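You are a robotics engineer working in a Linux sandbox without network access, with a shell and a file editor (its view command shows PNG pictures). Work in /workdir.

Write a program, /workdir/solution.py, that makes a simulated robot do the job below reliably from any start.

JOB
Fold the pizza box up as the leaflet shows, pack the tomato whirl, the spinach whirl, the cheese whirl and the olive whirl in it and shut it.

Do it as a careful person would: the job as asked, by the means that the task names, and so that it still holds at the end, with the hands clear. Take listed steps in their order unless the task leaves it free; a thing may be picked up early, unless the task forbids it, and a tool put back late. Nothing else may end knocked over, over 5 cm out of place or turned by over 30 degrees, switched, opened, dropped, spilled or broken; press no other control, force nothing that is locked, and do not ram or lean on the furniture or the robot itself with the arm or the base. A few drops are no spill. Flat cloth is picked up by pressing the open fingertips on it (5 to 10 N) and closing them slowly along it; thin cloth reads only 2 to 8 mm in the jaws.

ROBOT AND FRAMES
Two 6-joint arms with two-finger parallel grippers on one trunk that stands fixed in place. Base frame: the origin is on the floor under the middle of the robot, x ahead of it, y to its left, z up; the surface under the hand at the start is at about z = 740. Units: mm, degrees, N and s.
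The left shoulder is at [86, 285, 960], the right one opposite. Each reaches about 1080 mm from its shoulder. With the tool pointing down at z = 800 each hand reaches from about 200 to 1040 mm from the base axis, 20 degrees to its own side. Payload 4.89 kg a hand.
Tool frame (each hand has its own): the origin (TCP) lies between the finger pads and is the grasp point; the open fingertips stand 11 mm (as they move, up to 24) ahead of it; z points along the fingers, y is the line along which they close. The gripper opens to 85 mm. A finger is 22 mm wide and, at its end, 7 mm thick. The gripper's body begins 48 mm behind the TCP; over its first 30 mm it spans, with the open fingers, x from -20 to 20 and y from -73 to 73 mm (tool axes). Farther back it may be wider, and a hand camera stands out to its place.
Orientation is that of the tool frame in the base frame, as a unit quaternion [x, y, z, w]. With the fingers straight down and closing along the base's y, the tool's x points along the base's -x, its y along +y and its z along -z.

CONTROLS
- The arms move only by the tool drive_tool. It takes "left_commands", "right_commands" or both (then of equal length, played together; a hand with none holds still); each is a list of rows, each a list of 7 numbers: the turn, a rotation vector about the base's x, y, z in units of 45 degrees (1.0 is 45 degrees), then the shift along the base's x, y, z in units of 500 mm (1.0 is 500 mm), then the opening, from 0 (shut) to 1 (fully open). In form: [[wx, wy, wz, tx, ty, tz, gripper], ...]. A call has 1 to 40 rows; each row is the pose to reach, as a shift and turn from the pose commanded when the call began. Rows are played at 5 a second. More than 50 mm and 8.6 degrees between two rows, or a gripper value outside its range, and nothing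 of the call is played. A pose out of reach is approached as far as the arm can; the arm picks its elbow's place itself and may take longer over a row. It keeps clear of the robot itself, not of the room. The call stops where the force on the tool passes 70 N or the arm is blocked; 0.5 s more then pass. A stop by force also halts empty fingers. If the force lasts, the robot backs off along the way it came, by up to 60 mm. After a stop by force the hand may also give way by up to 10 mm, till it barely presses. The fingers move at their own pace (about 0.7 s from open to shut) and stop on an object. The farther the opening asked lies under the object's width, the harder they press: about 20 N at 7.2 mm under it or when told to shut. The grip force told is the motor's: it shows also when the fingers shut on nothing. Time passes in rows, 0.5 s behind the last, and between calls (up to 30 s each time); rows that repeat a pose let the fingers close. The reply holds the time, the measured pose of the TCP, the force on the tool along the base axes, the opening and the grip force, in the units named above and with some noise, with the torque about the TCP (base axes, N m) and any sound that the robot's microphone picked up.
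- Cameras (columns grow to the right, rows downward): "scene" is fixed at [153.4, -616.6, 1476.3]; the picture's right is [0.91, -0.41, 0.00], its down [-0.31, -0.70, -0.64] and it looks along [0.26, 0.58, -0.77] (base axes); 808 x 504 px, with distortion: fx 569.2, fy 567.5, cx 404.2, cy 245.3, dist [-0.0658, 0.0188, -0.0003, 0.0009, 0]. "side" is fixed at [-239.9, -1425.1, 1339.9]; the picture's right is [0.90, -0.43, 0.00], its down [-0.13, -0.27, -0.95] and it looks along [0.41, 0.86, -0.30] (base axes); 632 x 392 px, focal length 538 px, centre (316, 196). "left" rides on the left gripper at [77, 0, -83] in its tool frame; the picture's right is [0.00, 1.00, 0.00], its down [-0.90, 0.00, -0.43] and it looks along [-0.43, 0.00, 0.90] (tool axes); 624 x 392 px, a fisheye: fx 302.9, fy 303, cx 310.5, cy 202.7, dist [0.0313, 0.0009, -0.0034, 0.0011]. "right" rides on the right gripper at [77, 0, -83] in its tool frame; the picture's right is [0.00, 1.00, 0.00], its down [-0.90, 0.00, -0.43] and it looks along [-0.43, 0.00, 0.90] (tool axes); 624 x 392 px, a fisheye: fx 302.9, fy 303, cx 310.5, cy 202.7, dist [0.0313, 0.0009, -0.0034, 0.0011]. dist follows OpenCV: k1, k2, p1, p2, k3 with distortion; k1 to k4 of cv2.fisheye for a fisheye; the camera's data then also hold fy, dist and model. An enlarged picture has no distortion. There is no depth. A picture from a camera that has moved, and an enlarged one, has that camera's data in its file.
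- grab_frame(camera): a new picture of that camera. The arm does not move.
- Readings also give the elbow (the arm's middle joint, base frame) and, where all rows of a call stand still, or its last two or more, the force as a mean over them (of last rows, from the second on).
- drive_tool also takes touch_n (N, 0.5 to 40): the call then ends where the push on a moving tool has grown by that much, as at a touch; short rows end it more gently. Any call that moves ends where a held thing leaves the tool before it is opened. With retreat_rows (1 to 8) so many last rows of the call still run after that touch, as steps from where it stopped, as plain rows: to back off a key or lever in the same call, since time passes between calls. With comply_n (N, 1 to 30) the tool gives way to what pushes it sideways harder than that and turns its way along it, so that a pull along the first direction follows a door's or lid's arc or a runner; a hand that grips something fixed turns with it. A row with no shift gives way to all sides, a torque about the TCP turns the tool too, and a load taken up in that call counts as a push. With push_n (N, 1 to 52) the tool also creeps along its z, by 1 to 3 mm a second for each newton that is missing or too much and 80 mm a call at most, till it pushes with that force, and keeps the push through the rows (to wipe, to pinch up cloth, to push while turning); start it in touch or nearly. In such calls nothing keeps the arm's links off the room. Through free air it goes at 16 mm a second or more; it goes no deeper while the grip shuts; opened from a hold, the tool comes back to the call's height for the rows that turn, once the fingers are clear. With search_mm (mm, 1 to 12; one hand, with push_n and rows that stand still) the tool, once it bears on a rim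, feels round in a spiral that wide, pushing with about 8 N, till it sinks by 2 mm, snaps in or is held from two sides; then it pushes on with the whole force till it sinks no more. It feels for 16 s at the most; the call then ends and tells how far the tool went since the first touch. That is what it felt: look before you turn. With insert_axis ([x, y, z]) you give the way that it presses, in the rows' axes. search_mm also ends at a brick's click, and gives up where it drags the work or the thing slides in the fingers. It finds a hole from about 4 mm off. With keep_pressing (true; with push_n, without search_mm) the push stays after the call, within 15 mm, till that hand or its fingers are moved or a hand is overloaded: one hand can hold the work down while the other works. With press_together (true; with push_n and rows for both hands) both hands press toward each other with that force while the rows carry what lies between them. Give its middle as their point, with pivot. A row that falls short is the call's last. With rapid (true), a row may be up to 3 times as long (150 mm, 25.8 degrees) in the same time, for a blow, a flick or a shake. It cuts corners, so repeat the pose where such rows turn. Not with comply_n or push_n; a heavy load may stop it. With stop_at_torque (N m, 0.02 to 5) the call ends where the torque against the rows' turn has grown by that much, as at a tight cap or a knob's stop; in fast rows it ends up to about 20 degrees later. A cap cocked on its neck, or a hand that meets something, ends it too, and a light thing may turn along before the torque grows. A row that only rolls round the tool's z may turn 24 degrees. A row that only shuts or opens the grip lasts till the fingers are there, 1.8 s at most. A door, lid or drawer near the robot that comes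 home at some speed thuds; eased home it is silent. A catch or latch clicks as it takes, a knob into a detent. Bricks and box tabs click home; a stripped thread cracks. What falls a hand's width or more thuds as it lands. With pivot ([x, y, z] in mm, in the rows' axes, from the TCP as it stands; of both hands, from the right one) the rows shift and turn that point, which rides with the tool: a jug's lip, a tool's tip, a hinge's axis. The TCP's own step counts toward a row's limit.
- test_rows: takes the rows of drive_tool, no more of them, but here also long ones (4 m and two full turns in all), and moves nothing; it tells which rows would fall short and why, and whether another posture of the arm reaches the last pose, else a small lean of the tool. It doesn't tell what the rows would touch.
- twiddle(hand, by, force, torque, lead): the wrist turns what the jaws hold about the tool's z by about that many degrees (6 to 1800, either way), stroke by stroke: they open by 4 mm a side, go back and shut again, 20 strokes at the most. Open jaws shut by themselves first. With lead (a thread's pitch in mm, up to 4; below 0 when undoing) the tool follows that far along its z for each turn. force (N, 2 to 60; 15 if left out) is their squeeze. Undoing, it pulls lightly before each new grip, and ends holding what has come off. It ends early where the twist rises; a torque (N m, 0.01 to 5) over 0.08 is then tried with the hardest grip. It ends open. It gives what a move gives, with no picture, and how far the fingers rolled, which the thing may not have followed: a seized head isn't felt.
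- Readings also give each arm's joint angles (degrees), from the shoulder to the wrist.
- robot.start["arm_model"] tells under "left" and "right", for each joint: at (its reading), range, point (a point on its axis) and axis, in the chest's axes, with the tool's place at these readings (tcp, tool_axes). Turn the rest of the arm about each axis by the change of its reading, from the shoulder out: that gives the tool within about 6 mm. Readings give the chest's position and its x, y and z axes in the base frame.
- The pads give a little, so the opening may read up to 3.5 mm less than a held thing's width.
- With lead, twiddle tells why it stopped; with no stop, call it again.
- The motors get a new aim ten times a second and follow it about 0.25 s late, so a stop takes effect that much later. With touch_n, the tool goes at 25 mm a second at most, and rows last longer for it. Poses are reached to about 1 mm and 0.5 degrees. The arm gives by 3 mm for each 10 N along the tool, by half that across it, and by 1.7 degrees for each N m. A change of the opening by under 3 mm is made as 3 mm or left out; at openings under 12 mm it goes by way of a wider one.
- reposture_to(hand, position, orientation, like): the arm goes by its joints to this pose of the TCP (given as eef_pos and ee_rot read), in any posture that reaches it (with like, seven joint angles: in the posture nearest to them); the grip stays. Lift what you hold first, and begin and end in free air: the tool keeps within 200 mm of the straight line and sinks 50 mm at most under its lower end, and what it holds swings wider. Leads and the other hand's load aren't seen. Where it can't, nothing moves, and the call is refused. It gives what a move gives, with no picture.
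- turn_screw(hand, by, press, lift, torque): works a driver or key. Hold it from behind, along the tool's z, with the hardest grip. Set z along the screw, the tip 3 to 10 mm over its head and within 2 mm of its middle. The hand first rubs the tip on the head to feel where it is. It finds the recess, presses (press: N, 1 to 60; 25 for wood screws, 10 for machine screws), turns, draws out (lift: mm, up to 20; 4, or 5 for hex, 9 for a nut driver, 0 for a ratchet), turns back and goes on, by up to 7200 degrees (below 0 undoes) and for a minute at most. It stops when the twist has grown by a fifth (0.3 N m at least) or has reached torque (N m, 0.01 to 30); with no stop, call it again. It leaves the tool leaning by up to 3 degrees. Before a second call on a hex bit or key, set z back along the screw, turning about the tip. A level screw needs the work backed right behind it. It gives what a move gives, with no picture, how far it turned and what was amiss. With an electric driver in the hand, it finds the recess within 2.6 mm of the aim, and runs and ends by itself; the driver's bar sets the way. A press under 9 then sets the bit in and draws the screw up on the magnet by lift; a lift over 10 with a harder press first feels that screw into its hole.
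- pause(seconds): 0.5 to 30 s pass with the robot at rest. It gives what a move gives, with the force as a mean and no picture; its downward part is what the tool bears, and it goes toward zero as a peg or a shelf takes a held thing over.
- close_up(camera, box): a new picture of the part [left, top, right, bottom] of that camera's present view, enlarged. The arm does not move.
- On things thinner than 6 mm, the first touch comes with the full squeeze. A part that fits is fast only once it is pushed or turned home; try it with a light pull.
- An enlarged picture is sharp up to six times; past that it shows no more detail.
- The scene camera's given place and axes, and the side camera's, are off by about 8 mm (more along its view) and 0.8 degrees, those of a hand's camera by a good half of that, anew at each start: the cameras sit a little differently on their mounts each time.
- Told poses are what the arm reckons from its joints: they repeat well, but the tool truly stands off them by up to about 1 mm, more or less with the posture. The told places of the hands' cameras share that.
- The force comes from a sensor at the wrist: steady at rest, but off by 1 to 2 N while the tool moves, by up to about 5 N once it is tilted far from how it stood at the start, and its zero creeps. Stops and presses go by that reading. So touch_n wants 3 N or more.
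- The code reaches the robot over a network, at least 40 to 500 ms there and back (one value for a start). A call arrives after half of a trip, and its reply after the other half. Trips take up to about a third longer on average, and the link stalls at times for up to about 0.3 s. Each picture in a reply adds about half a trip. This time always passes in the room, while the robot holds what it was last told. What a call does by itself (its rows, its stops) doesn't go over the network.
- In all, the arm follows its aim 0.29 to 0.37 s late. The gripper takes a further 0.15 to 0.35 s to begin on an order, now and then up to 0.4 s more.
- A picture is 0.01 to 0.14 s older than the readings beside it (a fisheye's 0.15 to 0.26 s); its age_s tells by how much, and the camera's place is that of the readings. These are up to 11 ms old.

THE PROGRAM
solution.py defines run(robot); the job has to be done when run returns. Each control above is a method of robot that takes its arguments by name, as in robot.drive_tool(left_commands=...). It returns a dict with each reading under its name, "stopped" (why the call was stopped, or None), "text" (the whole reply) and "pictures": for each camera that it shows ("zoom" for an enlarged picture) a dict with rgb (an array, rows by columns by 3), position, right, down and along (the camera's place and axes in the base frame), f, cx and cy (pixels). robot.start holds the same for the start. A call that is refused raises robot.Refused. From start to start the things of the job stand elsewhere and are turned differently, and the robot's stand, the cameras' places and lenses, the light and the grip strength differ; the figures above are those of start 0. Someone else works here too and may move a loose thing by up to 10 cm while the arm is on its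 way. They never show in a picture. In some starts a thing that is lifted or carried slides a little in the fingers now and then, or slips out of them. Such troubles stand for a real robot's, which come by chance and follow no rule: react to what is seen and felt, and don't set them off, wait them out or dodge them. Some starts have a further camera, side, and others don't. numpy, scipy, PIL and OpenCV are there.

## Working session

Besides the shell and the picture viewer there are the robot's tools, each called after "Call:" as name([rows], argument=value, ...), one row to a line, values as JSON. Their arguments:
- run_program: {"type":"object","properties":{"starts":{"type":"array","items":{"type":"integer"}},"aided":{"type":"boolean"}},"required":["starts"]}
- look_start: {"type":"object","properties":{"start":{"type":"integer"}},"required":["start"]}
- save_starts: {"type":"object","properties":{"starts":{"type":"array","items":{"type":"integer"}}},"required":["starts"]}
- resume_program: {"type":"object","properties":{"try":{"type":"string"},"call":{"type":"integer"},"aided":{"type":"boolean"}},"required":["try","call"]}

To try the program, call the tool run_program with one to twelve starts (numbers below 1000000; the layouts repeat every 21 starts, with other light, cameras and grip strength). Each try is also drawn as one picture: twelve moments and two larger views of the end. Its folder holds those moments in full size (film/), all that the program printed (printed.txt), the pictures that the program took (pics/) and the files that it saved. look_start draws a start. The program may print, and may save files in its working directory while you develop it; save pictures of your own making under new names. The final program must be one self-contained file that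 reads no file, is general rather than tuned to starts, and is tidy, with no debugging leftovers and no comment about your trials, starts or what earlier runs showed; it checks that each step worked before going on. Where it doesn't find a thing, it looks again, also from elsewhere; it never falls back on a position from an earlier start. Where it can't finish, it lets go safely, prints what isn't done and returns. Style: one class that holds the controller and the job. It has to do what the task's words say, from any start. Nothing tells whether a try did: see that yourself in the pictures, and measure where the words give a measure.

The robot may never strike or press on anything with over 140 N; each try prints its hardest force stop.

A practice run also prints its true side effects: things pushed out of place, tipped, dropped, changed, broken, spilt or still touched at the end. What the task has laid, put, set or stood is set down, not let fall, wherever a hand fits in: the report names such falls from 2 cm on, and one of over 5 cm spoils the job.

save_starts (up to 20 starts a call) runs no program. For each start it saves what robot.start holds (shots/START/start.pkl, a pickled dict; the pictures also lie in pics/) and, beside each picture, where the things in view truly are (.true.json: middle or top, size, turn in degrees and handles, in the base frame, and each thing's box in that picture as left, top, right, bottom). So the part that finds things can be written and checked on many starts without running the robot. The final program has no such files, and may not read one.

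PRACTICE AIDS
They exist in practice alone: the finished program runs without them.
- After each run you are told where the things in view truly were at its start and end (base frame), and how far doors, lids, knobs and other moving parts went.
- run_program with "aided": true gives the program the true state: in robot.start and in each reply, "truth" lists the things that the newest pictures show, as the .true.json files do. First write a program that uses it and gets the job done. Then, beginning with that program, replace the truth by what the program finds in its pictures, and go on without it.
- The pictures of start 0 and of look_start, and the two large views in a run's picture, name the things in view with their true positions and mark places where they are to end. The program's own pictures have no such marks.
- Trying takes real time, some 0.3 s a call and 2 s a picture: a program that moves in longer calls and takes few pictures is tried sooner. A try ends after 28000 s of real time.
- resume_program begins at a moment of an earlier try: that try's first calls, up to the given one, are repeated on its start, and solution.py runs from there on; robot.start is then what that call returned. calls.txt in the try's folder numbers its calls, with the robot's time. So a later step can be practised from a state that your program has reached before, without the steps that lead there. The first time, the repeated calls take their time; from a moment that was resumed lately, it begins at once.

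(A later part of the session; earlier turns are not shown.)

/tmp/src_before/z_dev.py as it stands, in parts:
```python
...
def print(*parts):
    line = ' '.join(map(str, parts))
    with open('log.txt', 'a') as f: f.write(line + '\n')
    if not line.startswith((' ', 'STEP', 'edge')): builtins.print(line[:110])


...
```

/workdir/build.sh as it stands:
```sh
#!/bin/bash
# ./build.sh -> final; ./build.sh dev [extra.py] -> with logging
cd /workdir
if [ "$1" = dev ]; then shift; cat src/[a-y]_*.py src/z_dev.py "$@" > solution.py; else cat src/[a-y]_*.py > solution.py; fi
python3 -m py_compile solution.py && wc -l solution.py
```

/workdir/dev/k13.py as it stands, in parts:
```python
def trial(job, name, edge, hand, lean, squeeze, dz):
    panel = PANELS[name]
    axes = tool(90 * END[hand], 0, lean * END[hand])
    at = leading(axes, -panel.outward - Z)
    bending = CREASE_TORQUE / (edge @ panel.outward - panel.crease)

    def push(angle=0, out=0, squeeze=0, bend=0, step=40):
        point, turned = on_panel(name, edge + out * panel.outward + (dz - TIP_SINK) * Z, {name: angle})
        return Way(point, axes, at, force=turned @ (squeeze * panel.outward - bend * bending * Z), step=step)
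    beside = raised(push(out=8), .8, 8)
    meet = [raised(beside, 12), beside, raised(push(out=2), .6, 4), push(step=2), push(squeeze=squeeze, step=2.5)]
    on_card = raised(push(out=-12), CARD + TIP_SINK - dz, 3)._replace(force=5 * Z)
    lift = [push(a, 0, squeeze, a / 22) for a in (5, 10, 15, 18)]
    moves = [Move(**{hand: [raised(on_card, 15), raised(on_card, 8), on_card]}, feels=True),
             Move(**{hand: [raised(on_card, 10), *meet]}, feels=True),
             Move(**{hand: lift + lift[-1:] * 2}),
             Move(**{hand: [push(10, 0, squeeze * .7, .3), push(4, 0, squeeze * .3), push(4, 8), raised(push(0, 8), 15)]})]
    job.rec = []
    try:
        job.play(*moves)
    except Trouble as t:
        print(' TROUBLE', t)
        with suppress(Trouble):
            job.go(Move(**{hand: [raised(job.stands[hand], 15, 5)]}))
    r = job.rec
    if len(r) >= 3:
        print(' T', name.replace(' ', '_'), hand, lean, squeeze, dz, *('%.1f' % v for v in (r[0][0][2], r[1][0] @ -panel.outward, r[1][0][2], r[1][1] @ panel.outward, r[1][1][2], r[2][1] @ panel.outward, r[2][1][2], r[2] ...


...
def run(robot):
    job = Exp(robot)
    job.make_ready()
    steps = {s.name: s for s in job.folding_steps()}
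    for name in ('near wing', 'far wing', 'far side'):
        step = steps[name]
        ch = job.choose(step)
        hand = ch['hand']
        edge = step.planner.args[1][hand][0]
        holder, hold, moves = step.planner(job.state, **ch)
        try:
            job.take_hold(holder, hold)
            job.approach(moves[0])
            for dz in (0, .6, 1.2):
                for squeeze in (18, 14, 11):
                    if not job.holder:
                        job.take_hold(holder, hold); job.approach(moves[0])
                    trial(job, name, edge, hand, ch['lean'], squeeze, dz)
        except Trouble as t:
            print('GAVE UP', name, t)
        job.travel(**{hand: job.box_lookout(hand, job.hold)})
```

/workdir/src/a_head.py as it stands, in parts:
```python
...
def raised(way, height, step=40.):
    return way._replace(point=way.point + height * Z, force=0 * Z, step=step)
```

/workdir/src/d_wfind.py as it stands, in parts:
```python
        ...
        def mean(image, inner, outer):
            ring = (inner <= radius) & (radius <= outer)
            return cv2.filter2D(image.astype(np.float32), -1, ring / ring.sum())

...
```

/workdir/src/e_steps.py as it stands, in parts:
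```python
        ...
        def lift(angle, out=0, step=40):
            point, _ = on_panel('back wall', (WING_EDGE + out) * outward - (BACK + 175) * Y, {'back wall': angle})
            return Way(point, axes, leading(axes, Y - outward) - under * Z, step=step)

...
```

```bash
cd /workdir && echo "name hand lean sq dz | cardz xin zerr N Fz | N2 Fz2 angle rest"; for r in runs/068_*; do echo $r; grep -E '^ T|GAVE' $r/log.txt | cut -c1-90| sed 's/^ T //; s/near_wing/nw/; s/far_wing/fw/; s/far_side/fs/; s/right/r/; s/left/l/' | awk '$5=="0" || $5=="1.2" || $13<14 || NF!=14' ; done | head -150
```

```text
name hand lean sq dz | cardz xin zerr N Fz | N2 Fz2 angle rest
runs/068_start423
nw r 0 18 0 -0.4 0.8 0.6 17.3 3.5 19.1 -1.5 16.2 0.1
nw r 0 14 0 -0.1 0.3 0.4 14.2 3.0 14.7 -2.0 18.9 0.2
nw r 0 11 0 -0.2 -0.1 0.3 12.7 2.0 11.6 -2.8 18.8 0.1
nw r 0 18 1.2 0.0 1.2 0.3 16.7 0.7 16.8 1.6 25.1 0.3
nw r 0 14 1.2 0.0 0.9 0.7 13.0 0.2 11.3 -1.2 24.5 0.3
nw r 0 11 1.2 -0.3 0.4 -0.2 12.7 1.4 8.6 -1.6 23.2 0.3
fw r 0 18 0 -0.1 0.8 1.1 16.3 0.8 18.4 0.2 18.0 0.1
fw r 0 14 0 -0.1 0.2 0.8 17.1 1.1 14.3 -1.3 20.4 0.3
fw r 0 11 0 -0.2 0.3 0.9 11.2 0.7 10.6 -1.6 21.5 0.3
fw r 0 18 1.2 -0.2 1.1 1.2 18.1 1.8 16.9 2.8 25.7 0.3
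fw r 0 14 1.2 -0.2 0.7 0.6 13.2 2.3 13.9 0.8 24.9 0.4
fw r 0 11 1.2 0.3 0.6 1.1 11.5 1.8 10.0 -0.9 25.4 0.8
fs l 0 18 0 0.2 1.3 0.7 16.9 2.7 18.4 1.0 17.1 0.1
fs l 0 14 0 0.2 0.7 0.8 15.2 0.6 14.1 -0.9 18.4 0.1
fs l 0 11 0 0.2 0.6 0.7 11.2 1.1 9.9 -2.8 20.1 0.1
fs l 0 11 0.6 0.2 -4.0 3.0 23.1 3.1 -0.6 -0.4 5.8 0.1
fs l 0 18 1.2 0.3 1.4 0.7 17.3 1.9 16.7 1.5 23.2 0.1
fs l 0 14 1.2 0.2 -3.2 3.6 23.9 3.5 -0.9 -0.7 6.5 0.1
fs l 0 11 1.2 0.5 1.3 0.3 9.4 0.9 8.7 -2.3 22.9 0.1
runs/068_start428
nw r 0 18 0 0.0 2.3 0.8 15.2 0.5 17.8 0.3 17.9 0.1
nw r 0 14 0 0.0 1.6 0.9 11.8 0.8 14.6 -1.6 20.0 0.2
nw r 0 11 0 0.0 1.7 0.6 7.9 1.2 9.7 -2.0 21.9 0.1
nw r 0 18 1.2 0.1 3.0 1.7 14.2 1.7 17.2 2.9 26.6 0.2
nw r 0 14 1.2 0.1 2.7 1.2 9.6 1.4 12.4 0.5 26.1 0.3
nw r 0 11 1.2 0.1 -2.2 1.2 20.4 3.3 8.9 -1.2 26.0 0.2
fw r 0 18 0 0.2 -1.0 1.4 20.5 0.9 18.8 0.7 18.4 0.1
fw r 0 14 0 0.2 -1.4 1.5 17.7 2.1 14.2 -0.8 20.1 0.2
fw r 0 11 0 0.2 -1.8 1.8 16.0 1.7 9.5 -2.4 21.3 0.2
fw r 0 18 1.2 0.3 -1.0 2.5 21.3 3.2 16.1 1.9 25.3 0.2
fw r 0 14 1.2 0.2 -1.4 2.3 17.7 2.3 13.1 0.3 24.4 0.3
fw r 0 11 1.2 0.3 -1.6 2.1 15.2 1.7 9.1 -1.4 24.4 0.3
fs l 0 18 0 -0.5 -0.1 0.6 21.3 0.2 19.7 0.7 17.4 0.1
fs l 0 14 0 -0.4 -1.6 1.5 18.8 0.1 13.7 -1.0 18.8 0.1
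fs l 0 11 0 -0.4 -1.0 0.9 14.8 1.2 10.4 -1.8 20.8 0.1
fs l 0 18 1.2 -0.2 0.1 1.0 18.8 1.8 16.7 1.2 23.2 0.1
fs l 0 14 1.2 -0.4 -5.0 4.0 27.2 4.8 12.6 0.6 23.5 0.1
fs l 0 11 1.2 -0.4 -4.5 4.2 25.1 3.3 10.1 -0.7 23.5 0.1
runs/068_start431
nw l 30 18 0 -0.3 1.7 0.7 15.7 2.2 15.8 -0.2 18.1 0.1
nw l 30 14 0 -0.4 1.1 0.7 14.4 1.8 12.6 -1.1 20.1 0.2
nw l 30 11 0 -0.3 1.1 0.6 9.4 2.3 8.8 -2.0 22.1 0.2
nw l 30 18 1.2 -0.4 1.9 1.0 15.2 2.0 15.3 1.4 25.7 0.2
nw l 30 14 1.2 -0.3 1.5 1.2 10.4 2.2 10.8 0.1 26.3 0.2
nw l 30 11 1.2 -0.5 1.7 1.2 8.3 0.9 9.3 -0.5 25.2 0.2
fw r 0 18 0 -0.2 0.8 0.6 16.5 -0.3 17.4 -0.5 18.3 0.2
fw r 0 14 0 -0.0 -0.3 0.6 15.2 0.8 12.1 -2.3 20.0 0.3
fw r 0 11 0 -0.1 0.1 0.8 11.7 1.5 8.9 -3.3 21.0 0.3
fw r 0 18 1.2 -0.0 0.8 1.0 15.4 1.4 14.6 0.5 24.9 0.6
fw r 0 14 1.2 -0.0 0.6 0.8 11.5 1.5 11.8 -0.9 24.1 0.5
fw r 0 11 1.2 0.3 0.3 0.9 9.2 0.5 8.3 -2.1 23.7 0.8
fs r 0 18 0 -0.2 1.2 0.5 15.2 0.5 16.7 -0.4 17.8 0.0
fs r 0 14 0 -0.1 0.3 0.4 12.7 0.4 10.7 -2.3 19.6 0.0
fs r 0 11 0 -0.1 0.3 0.8 9.7 0.1 8.6 -3.2 20.6 0.0
fs r 0 11 0.6 -0.2 -4.2 2.9 21.2 2.4 0.1 -0.5 6.3 0.0
fs r 0 18 1.2 -0.3 1.3 1.3 15.0 1.5 15.1 0.8 23.4 0.0
fs r 0 14 1.2 -0.0 0.7 1.0 11.1 1.0 11.1 -1.4 23.3 0.0
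fs r 0 11 1.2 -0.3 -4.5 2.6 21.2 3.1 0.3 -1.1 6.8 0.0
runs/068_start630
nw l 0 18 0 -1.1 1.3 0.9 15.6 -0.1 17.3 -0.4 19.1 0.1
nw l 0 14 0 -0.9 0.5 0.6 13.3 0.8 12.3 -1.4 22.0 0.2
nw l 0 11 0 -0.7 0.6 0.6 9.9 1.0 10.5 -2.3 22.3 0.2
nw l 0 11 0.6 -0.8 -3.6 0.5 19.9 3.1 0.4 -0.2 7.8 0.2
nw l 0 18 1.2 -0.8 2.3 1.4 15.1 1.4 17.1 2.1 26.7 0.2
nw l 0 14 1.2 -0.8 -3.0 0.6 23.2 3.5 12.8 0.8 26.1 0.2
nw l 0 11 1.2 -0.8 2.0 1.1 9.1 0.8 11.0 -0.6 25.5 0.2
fw r 0 18 0 0.1 1.5 0.8 18.4 1.3 19.4 1.0 19.2 0.0
fw r 0 14 0 0.2 0.7 0.5 15.0 2.8 13.3 -1.2 20.9 0.1
fw r 0 11 0 0.3 0.6 0.3 12.1 1.7 12.0 -1.2 21.2 0.1
fw r 0 18 1.2 0.3 1.1 0.4 17.7 2.3 16.5 1.8 24.0 0.2
fw r 0 14 1.2 0.1 0.5 0.1 13.4 2.6 13.9 0.2 23.2 0.2
fw r 0 11 1.2 0.2 0.5 0.4 11.5 1.3 10.5 -0.7 22.6 0.2
fs l 0 18 0 -0.6 6.0 2.9 3.3 5.1 -0.6 -0.4 0.1 0.1
fs l 0 14 0 -0.8 -0.0 0.7 12.4 0.4 12.7 -1.1 17.8 0.1
fs l 0 11 0 -0.5 -0.3 1.1 9.9 0.6 10.4 -2.3 19.6 0.1
fs l 0 18 1.2 -0.5 0.8 1.5 16.9 1.8 15.5 1.2 23.8 0.5
fs l 0 14 1.2 -0.4 0.5 1.8 12.8 1.9 11.9 -0.5 23.5 0.6
fs l 0 11 1.2 -0.8 -0.4 1.3 10.7 1.3 8.1 -1.7 22.5 0.3
runs/068_start637
nw l 30 18 0 0.0 2.2 0.7 15.3 0.5 1.1 0.2 0.2 0.1
nw l 30 14 0 -0.1 1.4 0.9 11.6 0.2 11.8 -2.2 17.7 0.1
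nw l 30 11 0 0.0 1.1 0.4 10.0 1.0 8.7 -2.2 17.8 0.2
nw l 30 18 1.2 0.0 1.7 1.5 15.8 1.4 16.2 1.1 24.7 0.2
nw l 30 14 1.2 -0.2 1.7 0.9 10.7 0.8 11.8 -1.3 25.8 0.2
nw l 30 11 1.2 -0.2 1.7 1.4 9.8 -0.2 9.4 -1.4 25.8 0.2
fw r 0 18 0 -0.5 0.7 0.4 16.6 3.0 19.1 0.2 15.8 0.1
fw r 0 14 0 -0.2 0.5 0.3 13.6 1.6 15.2 -1.1 18.0 0.2
fw r 0 11 0 -0.3 -0.5 0.1 13.6 1.8 11.3 -2.0 18.4 0.1
fw r 0 18 1.2 -0.3 0.7 0.8 17.4 1.5 15.8 1.5 24.0 0.2
fw r 0 14 1.2 -0.2 0.1 0.1 13.5 1.4 12.5 -0.3 23.1 0.2
fw r 0 11 1.2 -0.2 -0.2 0.1 11.1 2.2 9.5 -1.7 22.9 0.2
fs r 0 18 0 -0.4 1.4 0.6 15.4 3.3 18.2 0.2 16.4 -0.0
fs r 0 14 0 -0.2 1.3 0.1 11.2 2.0 14.8 -0.5 18.3 -0.0
fs r 0 11 0 -0.4 0.8 0.6 11.9 2.2 10.7 -1.7 19.3 0.0
fs r 0 18 1.2 -0.3 -3.3 2.1 27.5 4.6 15.8 2.2 23.1 0.0
fs r 0 14 1.2 -0.4 -3.2 2.2 23.9 3.9 11.5 0.3 22.8 0.0
fs r 0 11 1.2 -0.3 -3.4 1.3 20.5 2.8 8.1 -0.7 22.7 0.0
runs/068_start643
nw r 0 18 0 -0.1 1.9 0.6 16.0 0.9 18.5 0.3 18.6 0.1
nw r 0 14 0 0.0 0.9 0.6 14.3 0.3 11.1 -2.3 22.4 0.2
nw r 0 11 0 -0.2 0.8 0.5 10.9 1.2 12.5 -1.3 20.8 0.2
nw r 0 11 0.6 0.1 -3.4 0.1 21.4 3.4 -0.0 -0.6 8.1 0.2
nw r 0 18 1.2 0.1 2.7 1.4 14.5 1.1 17.0 2.0 26.2 0.3
nw r 0 14 1.2 -0.1 2.2 1.2 11.3 1.0 12.3 -0.1 25.5 0.5
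nw r 0 11 1.2 0.0 2.1 0.9 8.8 0.6 10.3 -0.8 25.4 0.4
fw r 0 18 0 -0.2 0.1 1.3 19.1 0.9 17.5 -0.3 18.0 0.1
fw r 0 14 0 -0.1 -0.5 1.0 16.5 1.2 14.2 -1.8 19.2 0.2
fw r 0 11 0 -0.0 -1.2 1.7 14.8 1.5 10.9 -2.2 19.3 0.3
fw r 0 18 1.2 -0.0 -0.9 1.1 21.3 2.1 12.1 -0.2 23.0 0.4
fw r 0 14 1.2 -0.1 -2.9 2.6 20.7 2.0 11.3 -1.0 22.1 0.4
fw r 0 11 1.2 0.1 -2.6 2.0 16.9 1.7 11.1 -1.4 22.0 0.6
fs l 0 18 0 -0.3 1.6 0.3 15.3 2.6 17.6 0.1 18.2 0.1
fs l 0 14 0 -0.4 0.8 0.5 14.5 1.7 13.3 -1.1 19.2 0.1
fs l 0 11 0 -0.3 1.0 0.1 9.6 2.1 9.8 -2.0 20.4 0.1
fs l 0 18 1.2 -0.3 1.9 0.2 17.0 2.1 16.2 1.4 22.9 0.1
fs l 0 14 1.2 -0.4 -3.1 3.1 23.7 4.5 11.3 0.4 23.9 0.1
fs l 0 11 1.2 -0.4 -3.0 2.6 20.0 2.5 8.8 -0.3 24.0 0.1
```

```bash
cd /workdir && python - <<'E'
s=open('dev/k13.py').read()
s=s.replace("beside = raised(push(out=8), .8, 8)","beside = raised(push(out=8), .8 - dz, 8)").replace("raised(push(out=2), .6, 4)","raised(push(out=2), .6 - dz, 4)")
s=s.replace("for a in (5, 10, 15, 18)]","for a in (2, 5)]").replace("lift + lift[-1:] * 2","lift + lift[-1:] * 3")
s=s.replace("[push(10, 0, squeeze * .7, .3), push(4, 0, squeeze * .3), push(4, 8), raised(push(0, 8), 15)]","[push(3, 0, squeeze * .5), push(3, 8), raised(push(0, 8), 15)]")
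s=s.replace("""            for dz in (0, .6, 1.2):
                for squeeze in (18, 14, 11):
""","""            for squeeze in (14, 22, 22, 22):
                for dz in (0, -.4, -.8):
""")
s=s.replace("('near wing', 'far wing', 'far side')","('near wing', 'far wing', 'far side', 'near side')")
open('dev/k14.py','w').write(s)
E
./build.sh dev dev/k14.py
```

```text
1523 solution.py
```

Call:
run_program(starts=[637,428,643,630,420], aided=true)

```text
start 637: the program ran to its end; ended at 518 s after 258 calls; force stops 0; side effects: pizza box is still touched; picture: runs/069_start637/film.png
truly, at the start (base frame, mm): pizza box middle [703.0, -395.0, 741.0], turned 155.0 degrees; tomato whirl middle [935.0, -159.0, 761.0], turned -77.0 degrees; pizza box inside top [702.0, -396.0, 743.0], turned 155.0 degrees; spinach whirl middle [915.0, -75.0, 761.0], turned -7.0 degrees; cheese whirl middle [847.0, -180.0, 761.0], turned 63.0 degrees; olive whirl middle [827.0, -96.0, 761.0], turned 133.0 degrees; pizza box right back ear middle [560.0, -449.0, 741.0], turned to 0.0 degrees (shut 90.0, open 0.0); pizza box right side middle [607.0, -349.0, 741.0], turned to 0.0 degrees (shut 90.0, open 0.0); pizza box back wall middle [655.0, -495.0, 741.0], turned to -0.0 degrees (shut 90.0, open 0.0); pizza box right lid wing middle [522.0, -552.0, 741.0], turned to 0.0 degrees (shut 90.0, open 0.0); pizza box lid middle [610.0, -590.0, 741.0], turned to 0.0 degrees (shut 90.0, open 0.0); pizza box right front ear middle [655.0, -248.0, 741.0], turned to -0.0 degrees (shut 90.0, open 0.0); pizza box left back ear middle [751.0, -539.0, 741.0], turned to 0.0 degrees (shut 90.0, open 0.0); pizza box left side middle [798.0, -440.0, 741.0], turned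 to 0.0 degrees (shut 90.0, open 0.0); pizza box front wall middle [750.0, -294.0, 741.0], turned to -0.0 degrees (shut 90.0, open 0.0); pizza box left lid wing middle [695.0, -634.0, 741.0], turned to 0.0 degrees (shut 90.0, open 0.0)
truly, at the end (base frame, mm): pizza box middle [591.0, -297.0, 741.0], turned 151.0 degrees; tomato whirl middle [935.0, -159.0, 761.0], turned -77.0 degrees; pizza box inside top [591.0, -298.0, 743.0], turned 151.0 degrees; spinach whirl middle [915.0, -75.0, 761.0], turned -7.0 degrees; cheese whirl middle [847.0, -180.0, 761.0], turned 63.0 degrees; olive whirl middle [827.0, -96.0, 761.0], turned 133.0 degrees; pizza box front wall middle [645.0, -200.0, 742.0], turned to 0.3 degrees (shut 90.0, open 0.0); pizza box wall top middle [659.0, -176.0, 742.0], turned to 0.8 degrees (shut 90.0, open 0.0); pizza box inner wall middle [672.0, -153.0, 742.0], turned to -0.0 degrees (shut 90.0, open 0.0); pizza box right front ear middle [554.0, -147.0, 742.0], turned to 0.0 degrees (shut 90.0, open 0.0); pizza box left front ear middle [738.0, -250.0, 742.0], turned to 0.2 degrees (shut 90.0, open 0.0); pizza box right side middle [499.0, -245.0, 742.0], turned to 1.3 degrees (shut 90.0, open 0.0); pizza box left side middle [684.0, -348.0, 742.0], turned to 1.2 degrees (shut 90.0, open 0.0); pizza box lid middle [486.0, -486.0, 742.0], turned to -0.0 degrees (shut 90.0, open 0.0); pizza box back wall middle [537.0, -393.0, 741.0], turned to 0.0 degrees (shut 90.0, open 0.0); pizza box right lid wing middle [401.0, -442.0, 742.0], turned to 0.9 degrees (shut 90.0, open 0.0)
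truly, parts that move: pizza box right back ear turns from 90 (shut) to 0 (open) degrees: 0 at the start, 0 to 0.5 on the way, 0.5 at the end; pizza box right side turns from 90 (shut) to 0 (open) degrees: 0 at the start, -0.2 to 4.5 on the way, 1.3 at the end; pizza box back wall turns from 90 (shut) to 0 (open) degrees: -0 at the start, -0.2 to 0.1 on the way, 0 at the end; pizza box right lid wing turns from 90 (shut) to 0 (open) degrees: 0 at the start, 0 to 5 on the way, 0.9 at the end; pizza box lid turns from 90 (shut) to 0 (open) degrees: 0 at the start, -0.1 to 0.2 on the way, -0 at the end; pizza box right front ear turns from 90 (shut) to 0 (open) degrees: -0 at the start, -0 to 0.1 on the way, 0 at the end; pizza box left back ear turns from 90 (shut) to 0 (open) degrees: 0 at the start, 0 to 0.1 on the way, 0.1 at the end; pizza box left side turns from 90 (shut) to 0 (open) degrees: 0 at the start, 0 to 4.9 on the way, 1.2 at the end

start 428: the program ran to its end; ended at 512 s after 251 calls; force stops 0; side effects: pizza box is still touched; picture: runs/069_start428/film.png
truly, at the start (base frame, mm): pizza box middle [749.0, 106.0, 741.0], turned 176.0 degrees; tomato whirl middle [823.0, 564.0, 761.0], turned 10.0 degrees; pizza box inside top [748.0, 104.0, 743.0], turned 176.0 degrees; spinach whirl middle [739.0, 548.0, 761.0], turned 80.0 degrees; cheese whirl middle [839.0, 475.0, 761.0], turned 150.0 degrees; olive whirl middle [755.0, 460.0, 761.0], turned -140.0 degrees; pizza box right back ear middle [636.0, 3.0, 741.0], turned to 0.0 degrees (shut 90.0, open 0.0); pizza box right lid wing middle [638.0, -106.0, 741.0], turned to 0.0 degrees (shut 90.0, open 0.0); pizza box right side middle [643.0, 113.0, 741.0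], turned to 0.0 degrees (shut 90.0, open 0.0); pizza box back wall middle [741.0, -5.0, 741.0], turned to -0.0 degrees (shut 90.0, open 0.0); pizza box lid middle [733.0, -110.0, 741.0], turned to 0.0 degrees (shut 90.0, open 0.0); pizza box lid flap middle [726.0, -210.0, 741.0], turned to 0.0 degrees (shut 90.0, open 0.0); pizza box right front ear middle [651.0, 225.0, 741.0], turned to -0.0 degrees (shut 90.0, open 0.0); pizza box left lid wing middle [828.0, -120.0, 741.0], turned to 0.0 degrees (shut 90.0, open 0.0); pizza box left back ear middle [846.0, -11.0, 741.0], turned to 0.0 degrees (shut 90.0, open 0.0); pizza box front wall middle [756.0, 216.0, 741.0], turned to -0.0 degrees (shut 90.0, open 0.0)
truly, at the end (base frame, mm): pizza box middle [704.0, 19.0, 741.0], turned -175.0 degrees; tomato whirl middle [823.0, 564.0, 761.0], turned 10.0 degrees; pizza box inside top [704.0, 17.0, 743.0], turned -175.0 degrees; spinach whirl middle [739.0, 548.0, 761.0], turned 80.0 degrees; cheese whirl middle [839.0, 475.0, 761.0], turned 150.0 degrees; olive whirl middle [755.0, 460.0, 761.0], turned -140.0 degrees; pizza box front wall middle [695.0, 129.0, 742.0], turned to 0.1 degrees (shut 90.0, open 0.0); pizza box wall top middle [692.0, 157.0, 742.0], turned to 0.2 degrees (shut 90.0, open 0.0); pizza box inner wall middle [690.0, 184.0, 742.0], turned to -0.0 degrees (shut 90.0, open 0.0); pizza box right front ear middle [589.0, 122.0, 742.0], turned to 0.1 degrees (shut 90.0, open 0.0); pizza box right side middle [599.0, 10.0, 742.0], turned to 1.2 degrees (shut 90.0, open 0.0); pizza box left front ear middle [800.0, 140.0, 742.0], turned to 0.1 degrees (shut 90.0, open 0.0); pizza box left side middle [809.0, 28.0, 742.0], turned to 1.2 degrees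 (shut 90.0, open 0.0); pizza box lid middle [722.0, -197.0, 741.0], turned to -0.0 degrees (shut 90.0, open 0.0); pizza box back wall middle [713.0, -91.0, 741.0], turned to 0.0 degrees (shut 90.0, open 0.0); pizza box right lid wing middle [627.0, -208.0, 742.0], turned to 1.2 degrees (shut 90.0, open 0.0)
truly, parts that move: pizza box right back ear turns from 90 (shut) to 0 (open) degrees: 0 at the start, 0 to 0.3 on the way, 0.3 at the end; pizza box right lid wing turns from 90 (shut) to 0 (open) degrees: 0 at the start, 0 to 5 on the way, 1.2 at the end; pizza box right side turns from 90 (shut) to 0 (open) degrees: 0 at the start, 0 to 4.9 on the way, 1.2 at the end; pizza box back wall turns from 90 (shut) to 0 (open) degrees: -0 at the start, -0.2 to 0.5 on the way, 0 at the end; pizza box lid turns from 90 (shut) to 0 (open) degrees: 0 at the start, -0.5 to 0.2 on the way, -0 at the end; pizza box lid flap turns from 90 (shut) to 0 (open) degrees: 0 at the start, 0 to 0.2 on the way, 0.2 at the end; pizza box right front ear turns from 90 (shut) to 0 (open) degrees: -0 at the start, -0 to 0.1 on the way, 0.1 at the end; pizza box left lid wing turns from 90 (shut) to 0 (open) degrees: 0 at the start, 0 to 4 on the way, 1.5 at the end

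start 643: the program ran to its end; ended at 516 s after 253 calls; force stops 0; side effects: pizza box is still touched; picture: runs/069_start643/film.png
truly, at the start (base frame, mm): pizza box middle [784.0, 66.0, 741.0], turned -178.0 degrees; tomato whirl middle [792.0, 393.0, 761.0], turned -64.0 degrees; pizza box inside top [784.0, 65.0, 743.0], turned -178.0 degrees; spinach whirl middle [754.0, 470.0, 761.0], turned 6.0 degrees; cheese whirl middle [712.0, 353.0, 761.0], turned 76.0 degrees; olive whirl middle [673.0, 430.0, 761.0], turned 146.0 degrees; pizza box right back ear middle [681.0, -47.0, 741.0], turned to 0.0 degrees (shut 90.0, open 0.0); pizza box right side middle [678.0, 63.0, 741.0], turned to 0.0 degrees (shut 90.0, open 0.0); pizza box right lid wing middle [695.0, -156.0, 741.0], turned to 0.0 degrees (shut 90.0, open 0.0); pizza box back wall middle [787.0, -44.0, 741.0], turned to -0.0 degrees (shut 90.0, open 0.0); pizza box right front ear middle [675.0, 176.0, 741.0], turned to -0.0 degrees (shut 90.0, open 0.0); pizza box lid middle [790.0, -150.0, 741.0], turned to 0.0 degrees (shut 90.0, open 0.0); cooling board middle [733.0, 411.0, 745.0], turned -64.0 degrees; pizza box front wall middle [780.0, 177.0, 741.0], turned to -0.0 degrees (shut 90.0, open 0.0); pizza box lid flap middle [793.0, -251.0, 741.0], turned to 0.0 degrees (shut 90.0, open 0.0); pizza box wall top middle [779.0, 205.0, 741.0], turned to -0.0 degrees (shut 90.0, open 0.0)
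truly, at the end (base frame, mm): pizza box middle [706.0, 66.0, 741.0], turned -175.0 degrees; tomato whirl middle [792.0, 393.0, 761.0], turned -64.0 degrees; pizza box inside top [707.0, 65.0, 743.0], turned -175.0 degrees; spinach whirl middle [754.0, 470.0, 761.0], turned 6.0 degrees; cheese whirl middle [712.0, 353.0, 761.0], turned 76.0 degrees; olive whirl middle [673.0, 430.0, 761.0], turned 146.0 degrees; pizza box front wall middle [698.0, 177.0, 742.0], turned to 0.1 degrees (shut 90.0, open 0.0); pizza box wall top middle [695.0, 204.0, 742.0], turned to 0.3 degrees (shut 90.0, open 0.0); pizza box inner wall middle [693.0, 231.0, 742.0], turned to -0.0 degrees (shut 90.0, open 0.0); pizza box right front ear middle [592.0, 170.0, 742.0], turned to 0.1 degrees (shut 90.0, open 0.0); pizza box left front ear middle [803.0, 187.0, 742.0], turned to 0.1 degrees (shut 90.0, open 0.0); pizza box right side middle [601.0, 58.0, 742.0], turned to 1.2 degrees (shut 90.0, open 0.0); pizza box left side middle [812.0, 75.0, 742.0], turned to 0.8 degrees (shut 90.0, open 0.0); pizza box lid middle [724.0, -149.0, 741.0], turned to -0.0 degrees (shut 90.0, open 0.0); pizza box back wall middle [715.0, -44.0, 741.0], turned to 0.0 degrees (shut 90.0, open 0.0); pizza box right lid wing middle [629.0, -160.0, 742.0], turned to 1.2 degrees (shut 90.0, open 0.0)
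truly, parts that move: pizza box right back ear turns from 90 (shut) to 0 (open) degrees: 0 at the start, 0 to 0.3 on the way, 0.2 at the end; pizza box right side turns from 90 (shut) to 0 (open) degrees: 0 at the start, 0 to 4.7 on the way, 1.2 at the end; pizza box right lid wing turns from 90 (shut) to 0 (open) degrees: 0 at the start, 0 to 5.4 on the way, 1.2 at the end; pizza box back wall turns from 90 (shut) to 0 (open) degrees: -0 at the start, -0.2 to 0.4 on the way, 0 at the end; pizza box right front ear turns from 90 (shut) to 0 (open) degrees: -0 at the start, -0 to 0.1 on the way, 0.1 at the end; pizza box lid turns from 90 (shut) to 0 (open) degrees: 0 at the start, -0.4 to 0.2 on the way, -0 at the end; pizza box front wall turns from 90 (shut) to 0 (open) degrees: -0 at the start, -0 to 0.1 on the way, 0.1 at the end; pizza box lid flap turns from 90 (shut) to 0 (open) degrees: 0 at the start, 0 to 0.2 on the way, 0.2 at the end

start 630: the program ran to its end; ended at 578 s after 262 calls; force stops 0; side effects: pizza box is still touched; picture: runs/069_start630/film.png
truly, at the start (base frame, mm): pizza box middle [422.0, -52.0, 741.0], turned 170.0 degrees; tomato whirl middle [551.0, 178.0, 761.0], turned -112.0 degrees; pizza box inside top [422.0, -54.0, 743.0], turned 170.0 degrees; spinach whirl middle [583.0, 257.0, 761.0], turned -42.0 degrees; cheese whirl middle [468.0, 211.0, 761.0], turned 28.0 degrees; olive whirl middle [500.0, 291.0, 761.0], turned 98.0 degrees; pizza box left side middle [526.0, -71.0, 741.0], turned to 0.0 degrees (shut 90.0, open 0.0); pizza box left back ear middle [506.0, -180.0, 741.0], turned to 0.0 degrees (shut 90.0, open 0.0); pizza box back wall middle [402.0, -161.0, 741.0], turned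 to -0.0 degrees (shut 90.0, open 0.0); box leaflet middle [753.0, 11.0, 873.0], turned -91.0 degrees; pizza box left front ear middle [546.0, 39.0, 741.0], turned to -0.0 degrees (shut 90.0, open 0.0); pizza box left lid wing middle [477.0, -285.0, 741.0], turned to 0.0 degrees (shut 90.0, open 0.0); pizza box lid middle [383.0, -265.0, 741.0], turned to -0.0 degrees (shut 90.0, open 0.0); pizza box front wall middle [442.0, 57.0, 741.0], turned to -0.0 degrees (shut 90.0, open 0.0); pizza box wall top middle [447.0, 83.0, 741.0], turned to -0.0 degrees (shut 90.0, open 0.0); pizza box right side middle [318.0, -33.0, 741.0], turned to 0.0 degrees (shut 90.0, open 0.0)
truly, at the end (base frame, mm): pizza box middle [414.0, -67.0, 741.0], turned 178.0 degrees; tomato whirl middle [551.0, 178.0, 761.0], turned -112.0 degrees; pizza box inside top [414.0, -69.0, 743.0], turned 178.0 degrees; spinach whirl middle [583.0, 257.0, 761.0], turned -42.0 degrees; cheese whirl middle [468.0, 211.0, 761.0], turned 28.0 degrees; olive whirl middle [500.0, 291.0, 761.0], turned 98.0 degrees; pizza box front wall middle [417.0, 44.0, 742.0], turned to 0.2 degrees (shut 90.0, open 0.0); pizza box wall top middle [418.0, 71.0, 742.0], turned to 0.3 degrees (shut 90.0, open 0.0); pizza box inner wall middle [418.0, 98.0, 742.0], turned to -0.0 degrees (shut 90.0, open 0.0); pizza box left front ear middle [522.0, 43.0, 742.0], turned to -0.0 degrees (shut 90.0, open 0.0); pizza box right front ear middle [311.0, 48.0, 742.0], turned to 0.1 degrees (shut 90.0, open 0.0); pizza box left side middle [519.0, -70.0, 742.0], turned to 0.9 degrees (shut 90.0, open 0.0); pizza box right side middle [308.0, -64.0, 741.0], turned to 0.0 degrees (shut 90.0, open 0.0); pizza box lid middle [408.0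, -283.0, 742.0], turned to -0.1 degrees (shut 90.0, open 0.0); pizza box back wall middle [411.0, -178.0, 742.0], turned to 0.1 degrees (shut 90.0, open 0.0); pizza box right lid wing middle [312.0, -284.0, 742.0], turned to 0.5 degrees (shut 90.0, open 0.0)
truly, parts that move: pizza box left side turns from 90 (shut) to 0 (open) degrees: 0 at the start, 0 to 5.3 on the way, 0.9 at the end; pizza box left back ear turns from 90 (shut) to 0 (open) degrees: 0 at the start, 0 to 0.5 on the way, 0.4 at the end; pizza box back wall turns from 90 (shut) to 0 (open) degrees: -0 at the start, -0.2 to 0.4 on the way, 0.1 at the end; pizza box left front ear turns from 90 (shut) to 0 (open) degrees: -0 at the start, -0 to 0.1 on the way, -0 at the end; pizza box left lid wing turns from 90 (shut) to 0 (open) degrees: 0 at the start, 0 to 5.3 on the way, 1.3 at the end; pizza box lid turns from 90 (shut) to 0 (open) degrees: -0 at the start, -0.5 to 0.2 on the way, -0.1 at the end; pizza box front wall turns from 90 (shut) to 0 (open) degrees: -0 at the start, -0 to 0.2 on the way, 0.2 at the end; pizza box wall top turns from 90 (shut) to 0 (open) degrees: -0 at the start, -0 to 0.5 on the way, 0.3 at the end

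start 420: the program ran to its end; ended at 554 s after 262 calls; force stops 0; side effects: pizza box is still touched; picture: runs/069_start420/film.png
truly, at the start (base frame, mm): pizza box middle [422.0, -52.0, 741.0], turned 170.0 degrees; tomato whirl middle [551.0, 178.0, 761.0], turned -112.0 degrees; pizza box inside top [422.0, -54.0, 743.0], turned 170.0 degrees; spinach whirl middle [583.0, 257.0, 761.0], turned -42.0 degrees; cheese whirl middle [468.0, 211.0, 761.0], turned 28.0 degrees; olive whirl middle [500.0, 291.0, 761.0], turned 98.0 degrees; pizza box left side middle [526.0, -71.0, 741.0], turned to 0.0 degrees (shut 90.0, open 0.0); pizza box left back ear middle [506.0, -180.0, 741.0], turned to 0.0 degrees (shut 90.0, open 0.0); box leaflet middle [753.0, 11.0, 873.0], turned -91.0 degrees; pizza box back wall middle [402.0, -161.0, 741.0], turned to -0.0 degrees (shut 90.0, open 0.0); pizza box left front ear middle [546.0, 39.0, 741.0], turned to -0.0 degrees (shut 90.0, open 0.0); cooling board middle [525.0, 234.0, 745.0], turned -112.0 degrees; pizza box left lid wing middle [477.0, -285.0, 741.0], turned to 0.0 degrees (shut 90.0, open 0.0); pizza box front wall middle [442.0, 57.0, 741.0], turned to -0.0 degrees (shut 90.0, open 0.0); pizza box lid middle [383.0, -265.0, 741.0], turned to -0.0 degrees (shut 90.0, open 0.0); pizza box wall top middle [447.0, 83.0, 741.0], turned to -0.0 degrees (shut 90.0, open 0.0)
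truly, at the end (base frame, mm): pizza box middle [419.0, -68.0, 741.0], turned -180.0 degrees; tomato whirl middle [551.0, 178.0, 761.0], turned -112.0 degrees; pizza box inside top [419.0, -70.0, 743.0], turned -180.0 degrees; spinach whirl middle [583.0, 257.0, 761.0], turned -42.0 degrees; cheese whirl middle [468.0, 211.0, 761.0], turned 28.0 degrees; olive whirl middle [500.0, 291.0, 761.0], turned 98.0 degrees; pizza box front wall middle [419.0, 43.0, 742.0], turned to 0.1 degrees (shut 90.0, open 0.0); pizza box wall top middle [419.0, 70.0, 742.0], turned to 0.4 degrees (shut 90.0, open 0.0); pizza box inner wall middle [419.0, 97.0, 742.0], turned to -0.0 degrees (shut 90.0, open 0.0); pizza box right front ear middle [314.0, 44.0, 742.0], turned to 0.2 degrees (shut 90.0, open 0.0); pizza box left front ear middle [525.0, 45.0, 742.0], turned to 0.1 degrees (shut 90.0, open 0.0); pizza box right side middle [313.0, -68.0, 742.0], turned to 1.2 degrees (shut 90.0, open 0.0); pizza box left side middle [525.0, -68.0, 742.0], turned to 0.2 degrees (shut 90.0, open 0.0); pizza box lid middle [419.0, -284.0, 742.0], turned to -0.0 degrees (shut 90.0, open 0.0); pizza box back wall middle [419.0, -179.0, 741.0], turned to 0.0 degrees (shut 90.0, open 0.0); pizza box right lid wing middle [324.0, -287.0, 742.0], turned to 1.1 degrees (shut 90.0, open 0.0)
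truly, parts that move: pizza box left side turns from 90 (shut) to 0 (open) degrees: 0 at the start, 0 to 5.1 on the way, 0.2 at the end; pizza box left back ear turns from 90 (shut) to 0 (open) degrees: 0 at the start, 0 to 1 on the way, 0.9 at the end; pizza box back wall turns from 90 (shut) to 0 (open) degrees: -0 at the start, -0.2 to 0.4 on the way, 0 at the end; pizza box left front ear turns from 90 (shut) to 0 (open) degrees: -0 at the start, -0 to 0.1 on the way, 0.1 at the end; pizza box left lid wing turns from 90 (shut) to 0 (open) degrees: 0 at the start, 0 to 5.3 on the way, 1.3 at the end; pizza box front wall turns from 90 (shut) to 0 (open) degrees: -0 at the start, -0 to 0.1 on the way, 0.1 at the end; pizza box lid turns from 90 (shut) to 0 (open) degrees: -0 at the start, -0.4 to 0.2 on the way, -0 at the end; pizza box wall top turns from 90 (shut) to 0 (open) degrees: -0 at the start, -0 to 0.6 on the way, 0.4 at the end
```

```bash
cd /workdir; cat > dev/t31.py <<'E'
import glob, sys, collections, numpy as np
D=collections.defaultdict(list)
for f in sorted(glob.glob(f'runs/{sys.argv[1]}_*/log.txt')):
    for l in open(f):
        if l.startswith((' TROUBLE','GAVE')): print(f, l[:100].strip())
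        if l.startswith(' T '):
            w=l.split(); v=list(map(float,w[3:]))
            D[v[1],v[2]].append((f[5:17],w[1],w[2],v[0],*v[3:]))
for k in sorted(D):
    R=D[k]; a=np.array([r[4:] for r in R]); bad=[r for r in R if r[9]<k[0]*.5]
    print(k,len(R),'bad',len(bad),'Fz mean %.1f max %.1f'%(a[:,4].mean(),a[:,4].max()),'zerr %.1f'%a[:,2].mean(),'xin %.1f'%a[:,1].mean(), 'N2 min %.1f'%np.sort(a[:,5])[len(bad)],'angle %.1f'%a[:,7].mean())
    for r in bad: print('    ',*r)
E
python dev/t31.py 069
```

```text
(14.0, -0.8) 20 bad 4 Fz mean 2.9 max 7.4 zerr 1.6 xin 1.9 N2 min 11.0 angle 2.8
     069_start420 far_side left 0.0 0.1 4.7 3.7 4.3 6.6 0.1 1.0 0.1 0.1
     069_start420 near_side right 0.0 0.0 6.5 4.0 2.8 5.6 -0.0 0.0 0.0 0.0
     069_start630 near_side right 0.0 0.2 6.4 4.1 3.3 5.8 -0.2 -0.5 0.0 0.0
     069_start643 far_wing right 0.0 -0.0 2.8 3.7 4.4 7.4 1.7 3.9 0.1 0.1
(14.0, -0.4) 20 bad 5 Fz mean 2.3 max 7.2 zerr 1.4 xin 1.9 N2 min 10.4 angle 2.8
     069_start420 far_side left 0.0 0.0 4.3 3.5 4.2 7.1 0.1 0.6 0.1 0.1
     069_start420 near_side right 0.0 -0.1 6.8 3.7 1.6 4.0 -0.2 -0.3 0.0 0.0
     069_start630 near_side right 0.0 0.2 6.8 3.6 3.3 4.8 0.5 0.1 0.0 0.0
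     069_start637 near_side right 0.0 -0.4 1.7 1.2 17.5 2.8 0.1 0.5 -0.0 -0.2
     069_start643 far_wing right 0.0 -0.1 3.5 3.6 3.6 7.2 1.6 3.1 0.1 0.2
(14.0, 0.0) 20 bad 4 Fz mean 1.2 max 6.6 zerr 1.1 xin 1.7 N2 min 9.9 angle 3.6
     069_start420 near_wing left 0.0 0.0 2.3 0.7 10.8 0.1 0.3 -0.4 1.2 0.1
     069_start420 near_side right 0.0 0.0 6.7 3.2 1.6 2.9 -0.2 0.2 0.0 0.0
     069_start630 near_side right 0.0 0.2 7.1 3.3 1.0 3.0 -0.1 -0.2 0.0 0.0
     069_start643 far_wing right 0.0 -0.2 3.6 3.2 4.5 6.6 1.1 1.7 0.1 0.1
(22.0, -0.8) 60 bad 10 Fz mean 2.7 max 11.1 zerr 1.6 xin 3.5 N2 min 18.3 angle 3.0
     069_start420 far_side left 0.0 -0.2 6.6 4.0 5.0 9.0 2.0 2.9 0.1 0.1
     069_start420 far_side left 0.0 -0.2 7.5 4.2 4.7 8.9 1.2 3.0 0.1 0.1
     069_start420 far_side left 0.0 -0.1 7.0 4.0 5.7 9.2 1.7 2.7 0.1 0.1
     069_start630 near_wing left 0.0 -0.9 10.4 4.1 3.5 5.2 0.5 -0.2 0.2 0.1
     069_start630 near_side right 0.0 0.3 10.4 3.9 1.0 2.4 -0.1 -0.3 0.0 0.0
     069_start630 near_side right 0.0 0.1 10.7 4.3 1.7 2.4 -0.1 -0.4 0.0 0.0
     069_start630 near_side right 0.0 0.4 10.3 4.0 0.9 1.7 0.4 -0.5 0.0 0.0
     069_start643 far_wing right 0.0 -0.1 5.6 4.0 5.4 9.9 3.3 5.4 0.0 0.2
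     069_start643 far_wing right 0.0 -0.2 5.5 4.1 4.4 10.9 3.5 5.3 0.0 0.2
     069_start643 far_wing right 0.0 -0.2 5.2 4.0 5.5 11.1 3.0 6.4 0.0 0.1
(22.0, -0.4) 60 bad 12 Fz mean 2.4 max 9.5 zerr 1.5 xin 3.8 N2 min 18.0 angle 3.2
     069_start420 far_side left 0.0 -0.2 7.5 3.5 5.1 8.7 1.0 2.4 0.1 0.1
     069_start420 far_side left 0.0 -0.1 7.7 3.8 3.8 8.5 1.0 2.1 0.1 0.1
     069_start420 far_side left 0.0 -0.2 7.5 3.8 4.2 9.1 1.8 2.2 0.1 0.1
     069_start420 near_side right 0.0 -0.1 10.1 3.7 1.8 3.1 0.1 -0.3 0.0 0.0
     069_start420 near_side right 0.0 -0.1 10.3 3.9 2.0 3.5 -0.0 -0.1 0.0 0.0
     069_start420 near_side right 0.0 -0.2 10.4 3.7 2.2 3.2 -0.1 -0.1 0.0 0.0
     069_start630 near_side right 0.0 0.2 10.9 3.8 1.9 2.9 0.3 -0.1 0.0 0.0
     069_start630 near_side right 0.0 0.2 10.3 3.9 2.1 2.4 0.4 -0.5 0.0 0.0
     069_start630 near_side right 0.0 0.3 10.9 3.6 2.3 2.9 0.6 -0.7 0.0 0.0
     069_start643 far_wing right 0.0 0.0 6.2 3.5 4.7 8.5 1.4 3.7 0.1 0.1
     069_start643 far_wing right 0.0 -0.0 5.8 3.2 4.8 9.1 1.8 3.8 0.1 0.1
     069_start643 far_wing right 0.0 -0.1 5.7 3.6 5.0 9.5 2.2 5.0 0.1 0.2
(22.0, 0.0) 60 bad 16 Fz mean 2.3 max 13.4 zerr 1.3 xin 4.0 N2 min 18.1 angle 3.3
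     069_start420 near_wing left 0.0 0.0 4.8 1.1 14.8 0.3 0.8 0.4 0.2 0.1
     069_start420 far_side left 0.0 0.0 8.0 3.1 3.7 7.8 1.6 2.1 0.1 0.1
     069_start420 far_side left 0.0 -0.2 7.6 3.4 5.7 9.6 0.6 2.6 0.1 0.1
     069_start420 far_side left 0.0 -0.2 7.9 3.2 4.3 7.0 -0.2 1.5 0.1 0.1
     069_start420 near_side right 0.0 0.1 10.8 3.2 1.4 2.9 -0.4 0.0 0.0 0.0
     069_start420 near_side right 0.0 -0.1 11.4 3.4 0.2 4.4 -0.6 -0.4 0.0 0.0
     069_start420 near_side right 0.0 -0.1 11.0 3.4 0.6 3.2 0.1 -0.2 0.0 0.0
     069_start428 near_wing right 0.0 -0.2 9.3 3.5 2.0 4.1 0.1 0.1 0.5 0.1
     069_start630 far_wing right 0.0 0.4 6.2 3.2 2.8 13.4 2.2 2.6 0.2 0.2
     069_start630 far_wing right 0.0 0.2 4.7 2.9 6.3 9.9 1.1 2.9 0.1 0.1
     069_start630 near_side right 0.0 0.2 10.8 3.5 1.9 2.7 -0.4 -0.8 0.0 0.0
     069_start630 near_side right 0.0 0.2 10.5 3.2 0.4 2.5 -0.2 -0.6 0.0 0.0
     069_start630 near_side right 0.0 0.4 11.0 3.4 0.5 0.2 -0.1 -0.7 0.0 0.0
     069_start643 far_wing right 0.0 -0.1 6.3 3.2 4.8 9.1 2.3 4.5 0.1 0.2
     069_start643 far_wing right 0.0 -0.0 5.8 3.0 4.7 8.9 2.7 5.2 0.1 0.1
     069_start643 far_wing right 0.0 0.1 6.0 2.9 5.5 9.1 2.5 3.4 0.1 0.2
```

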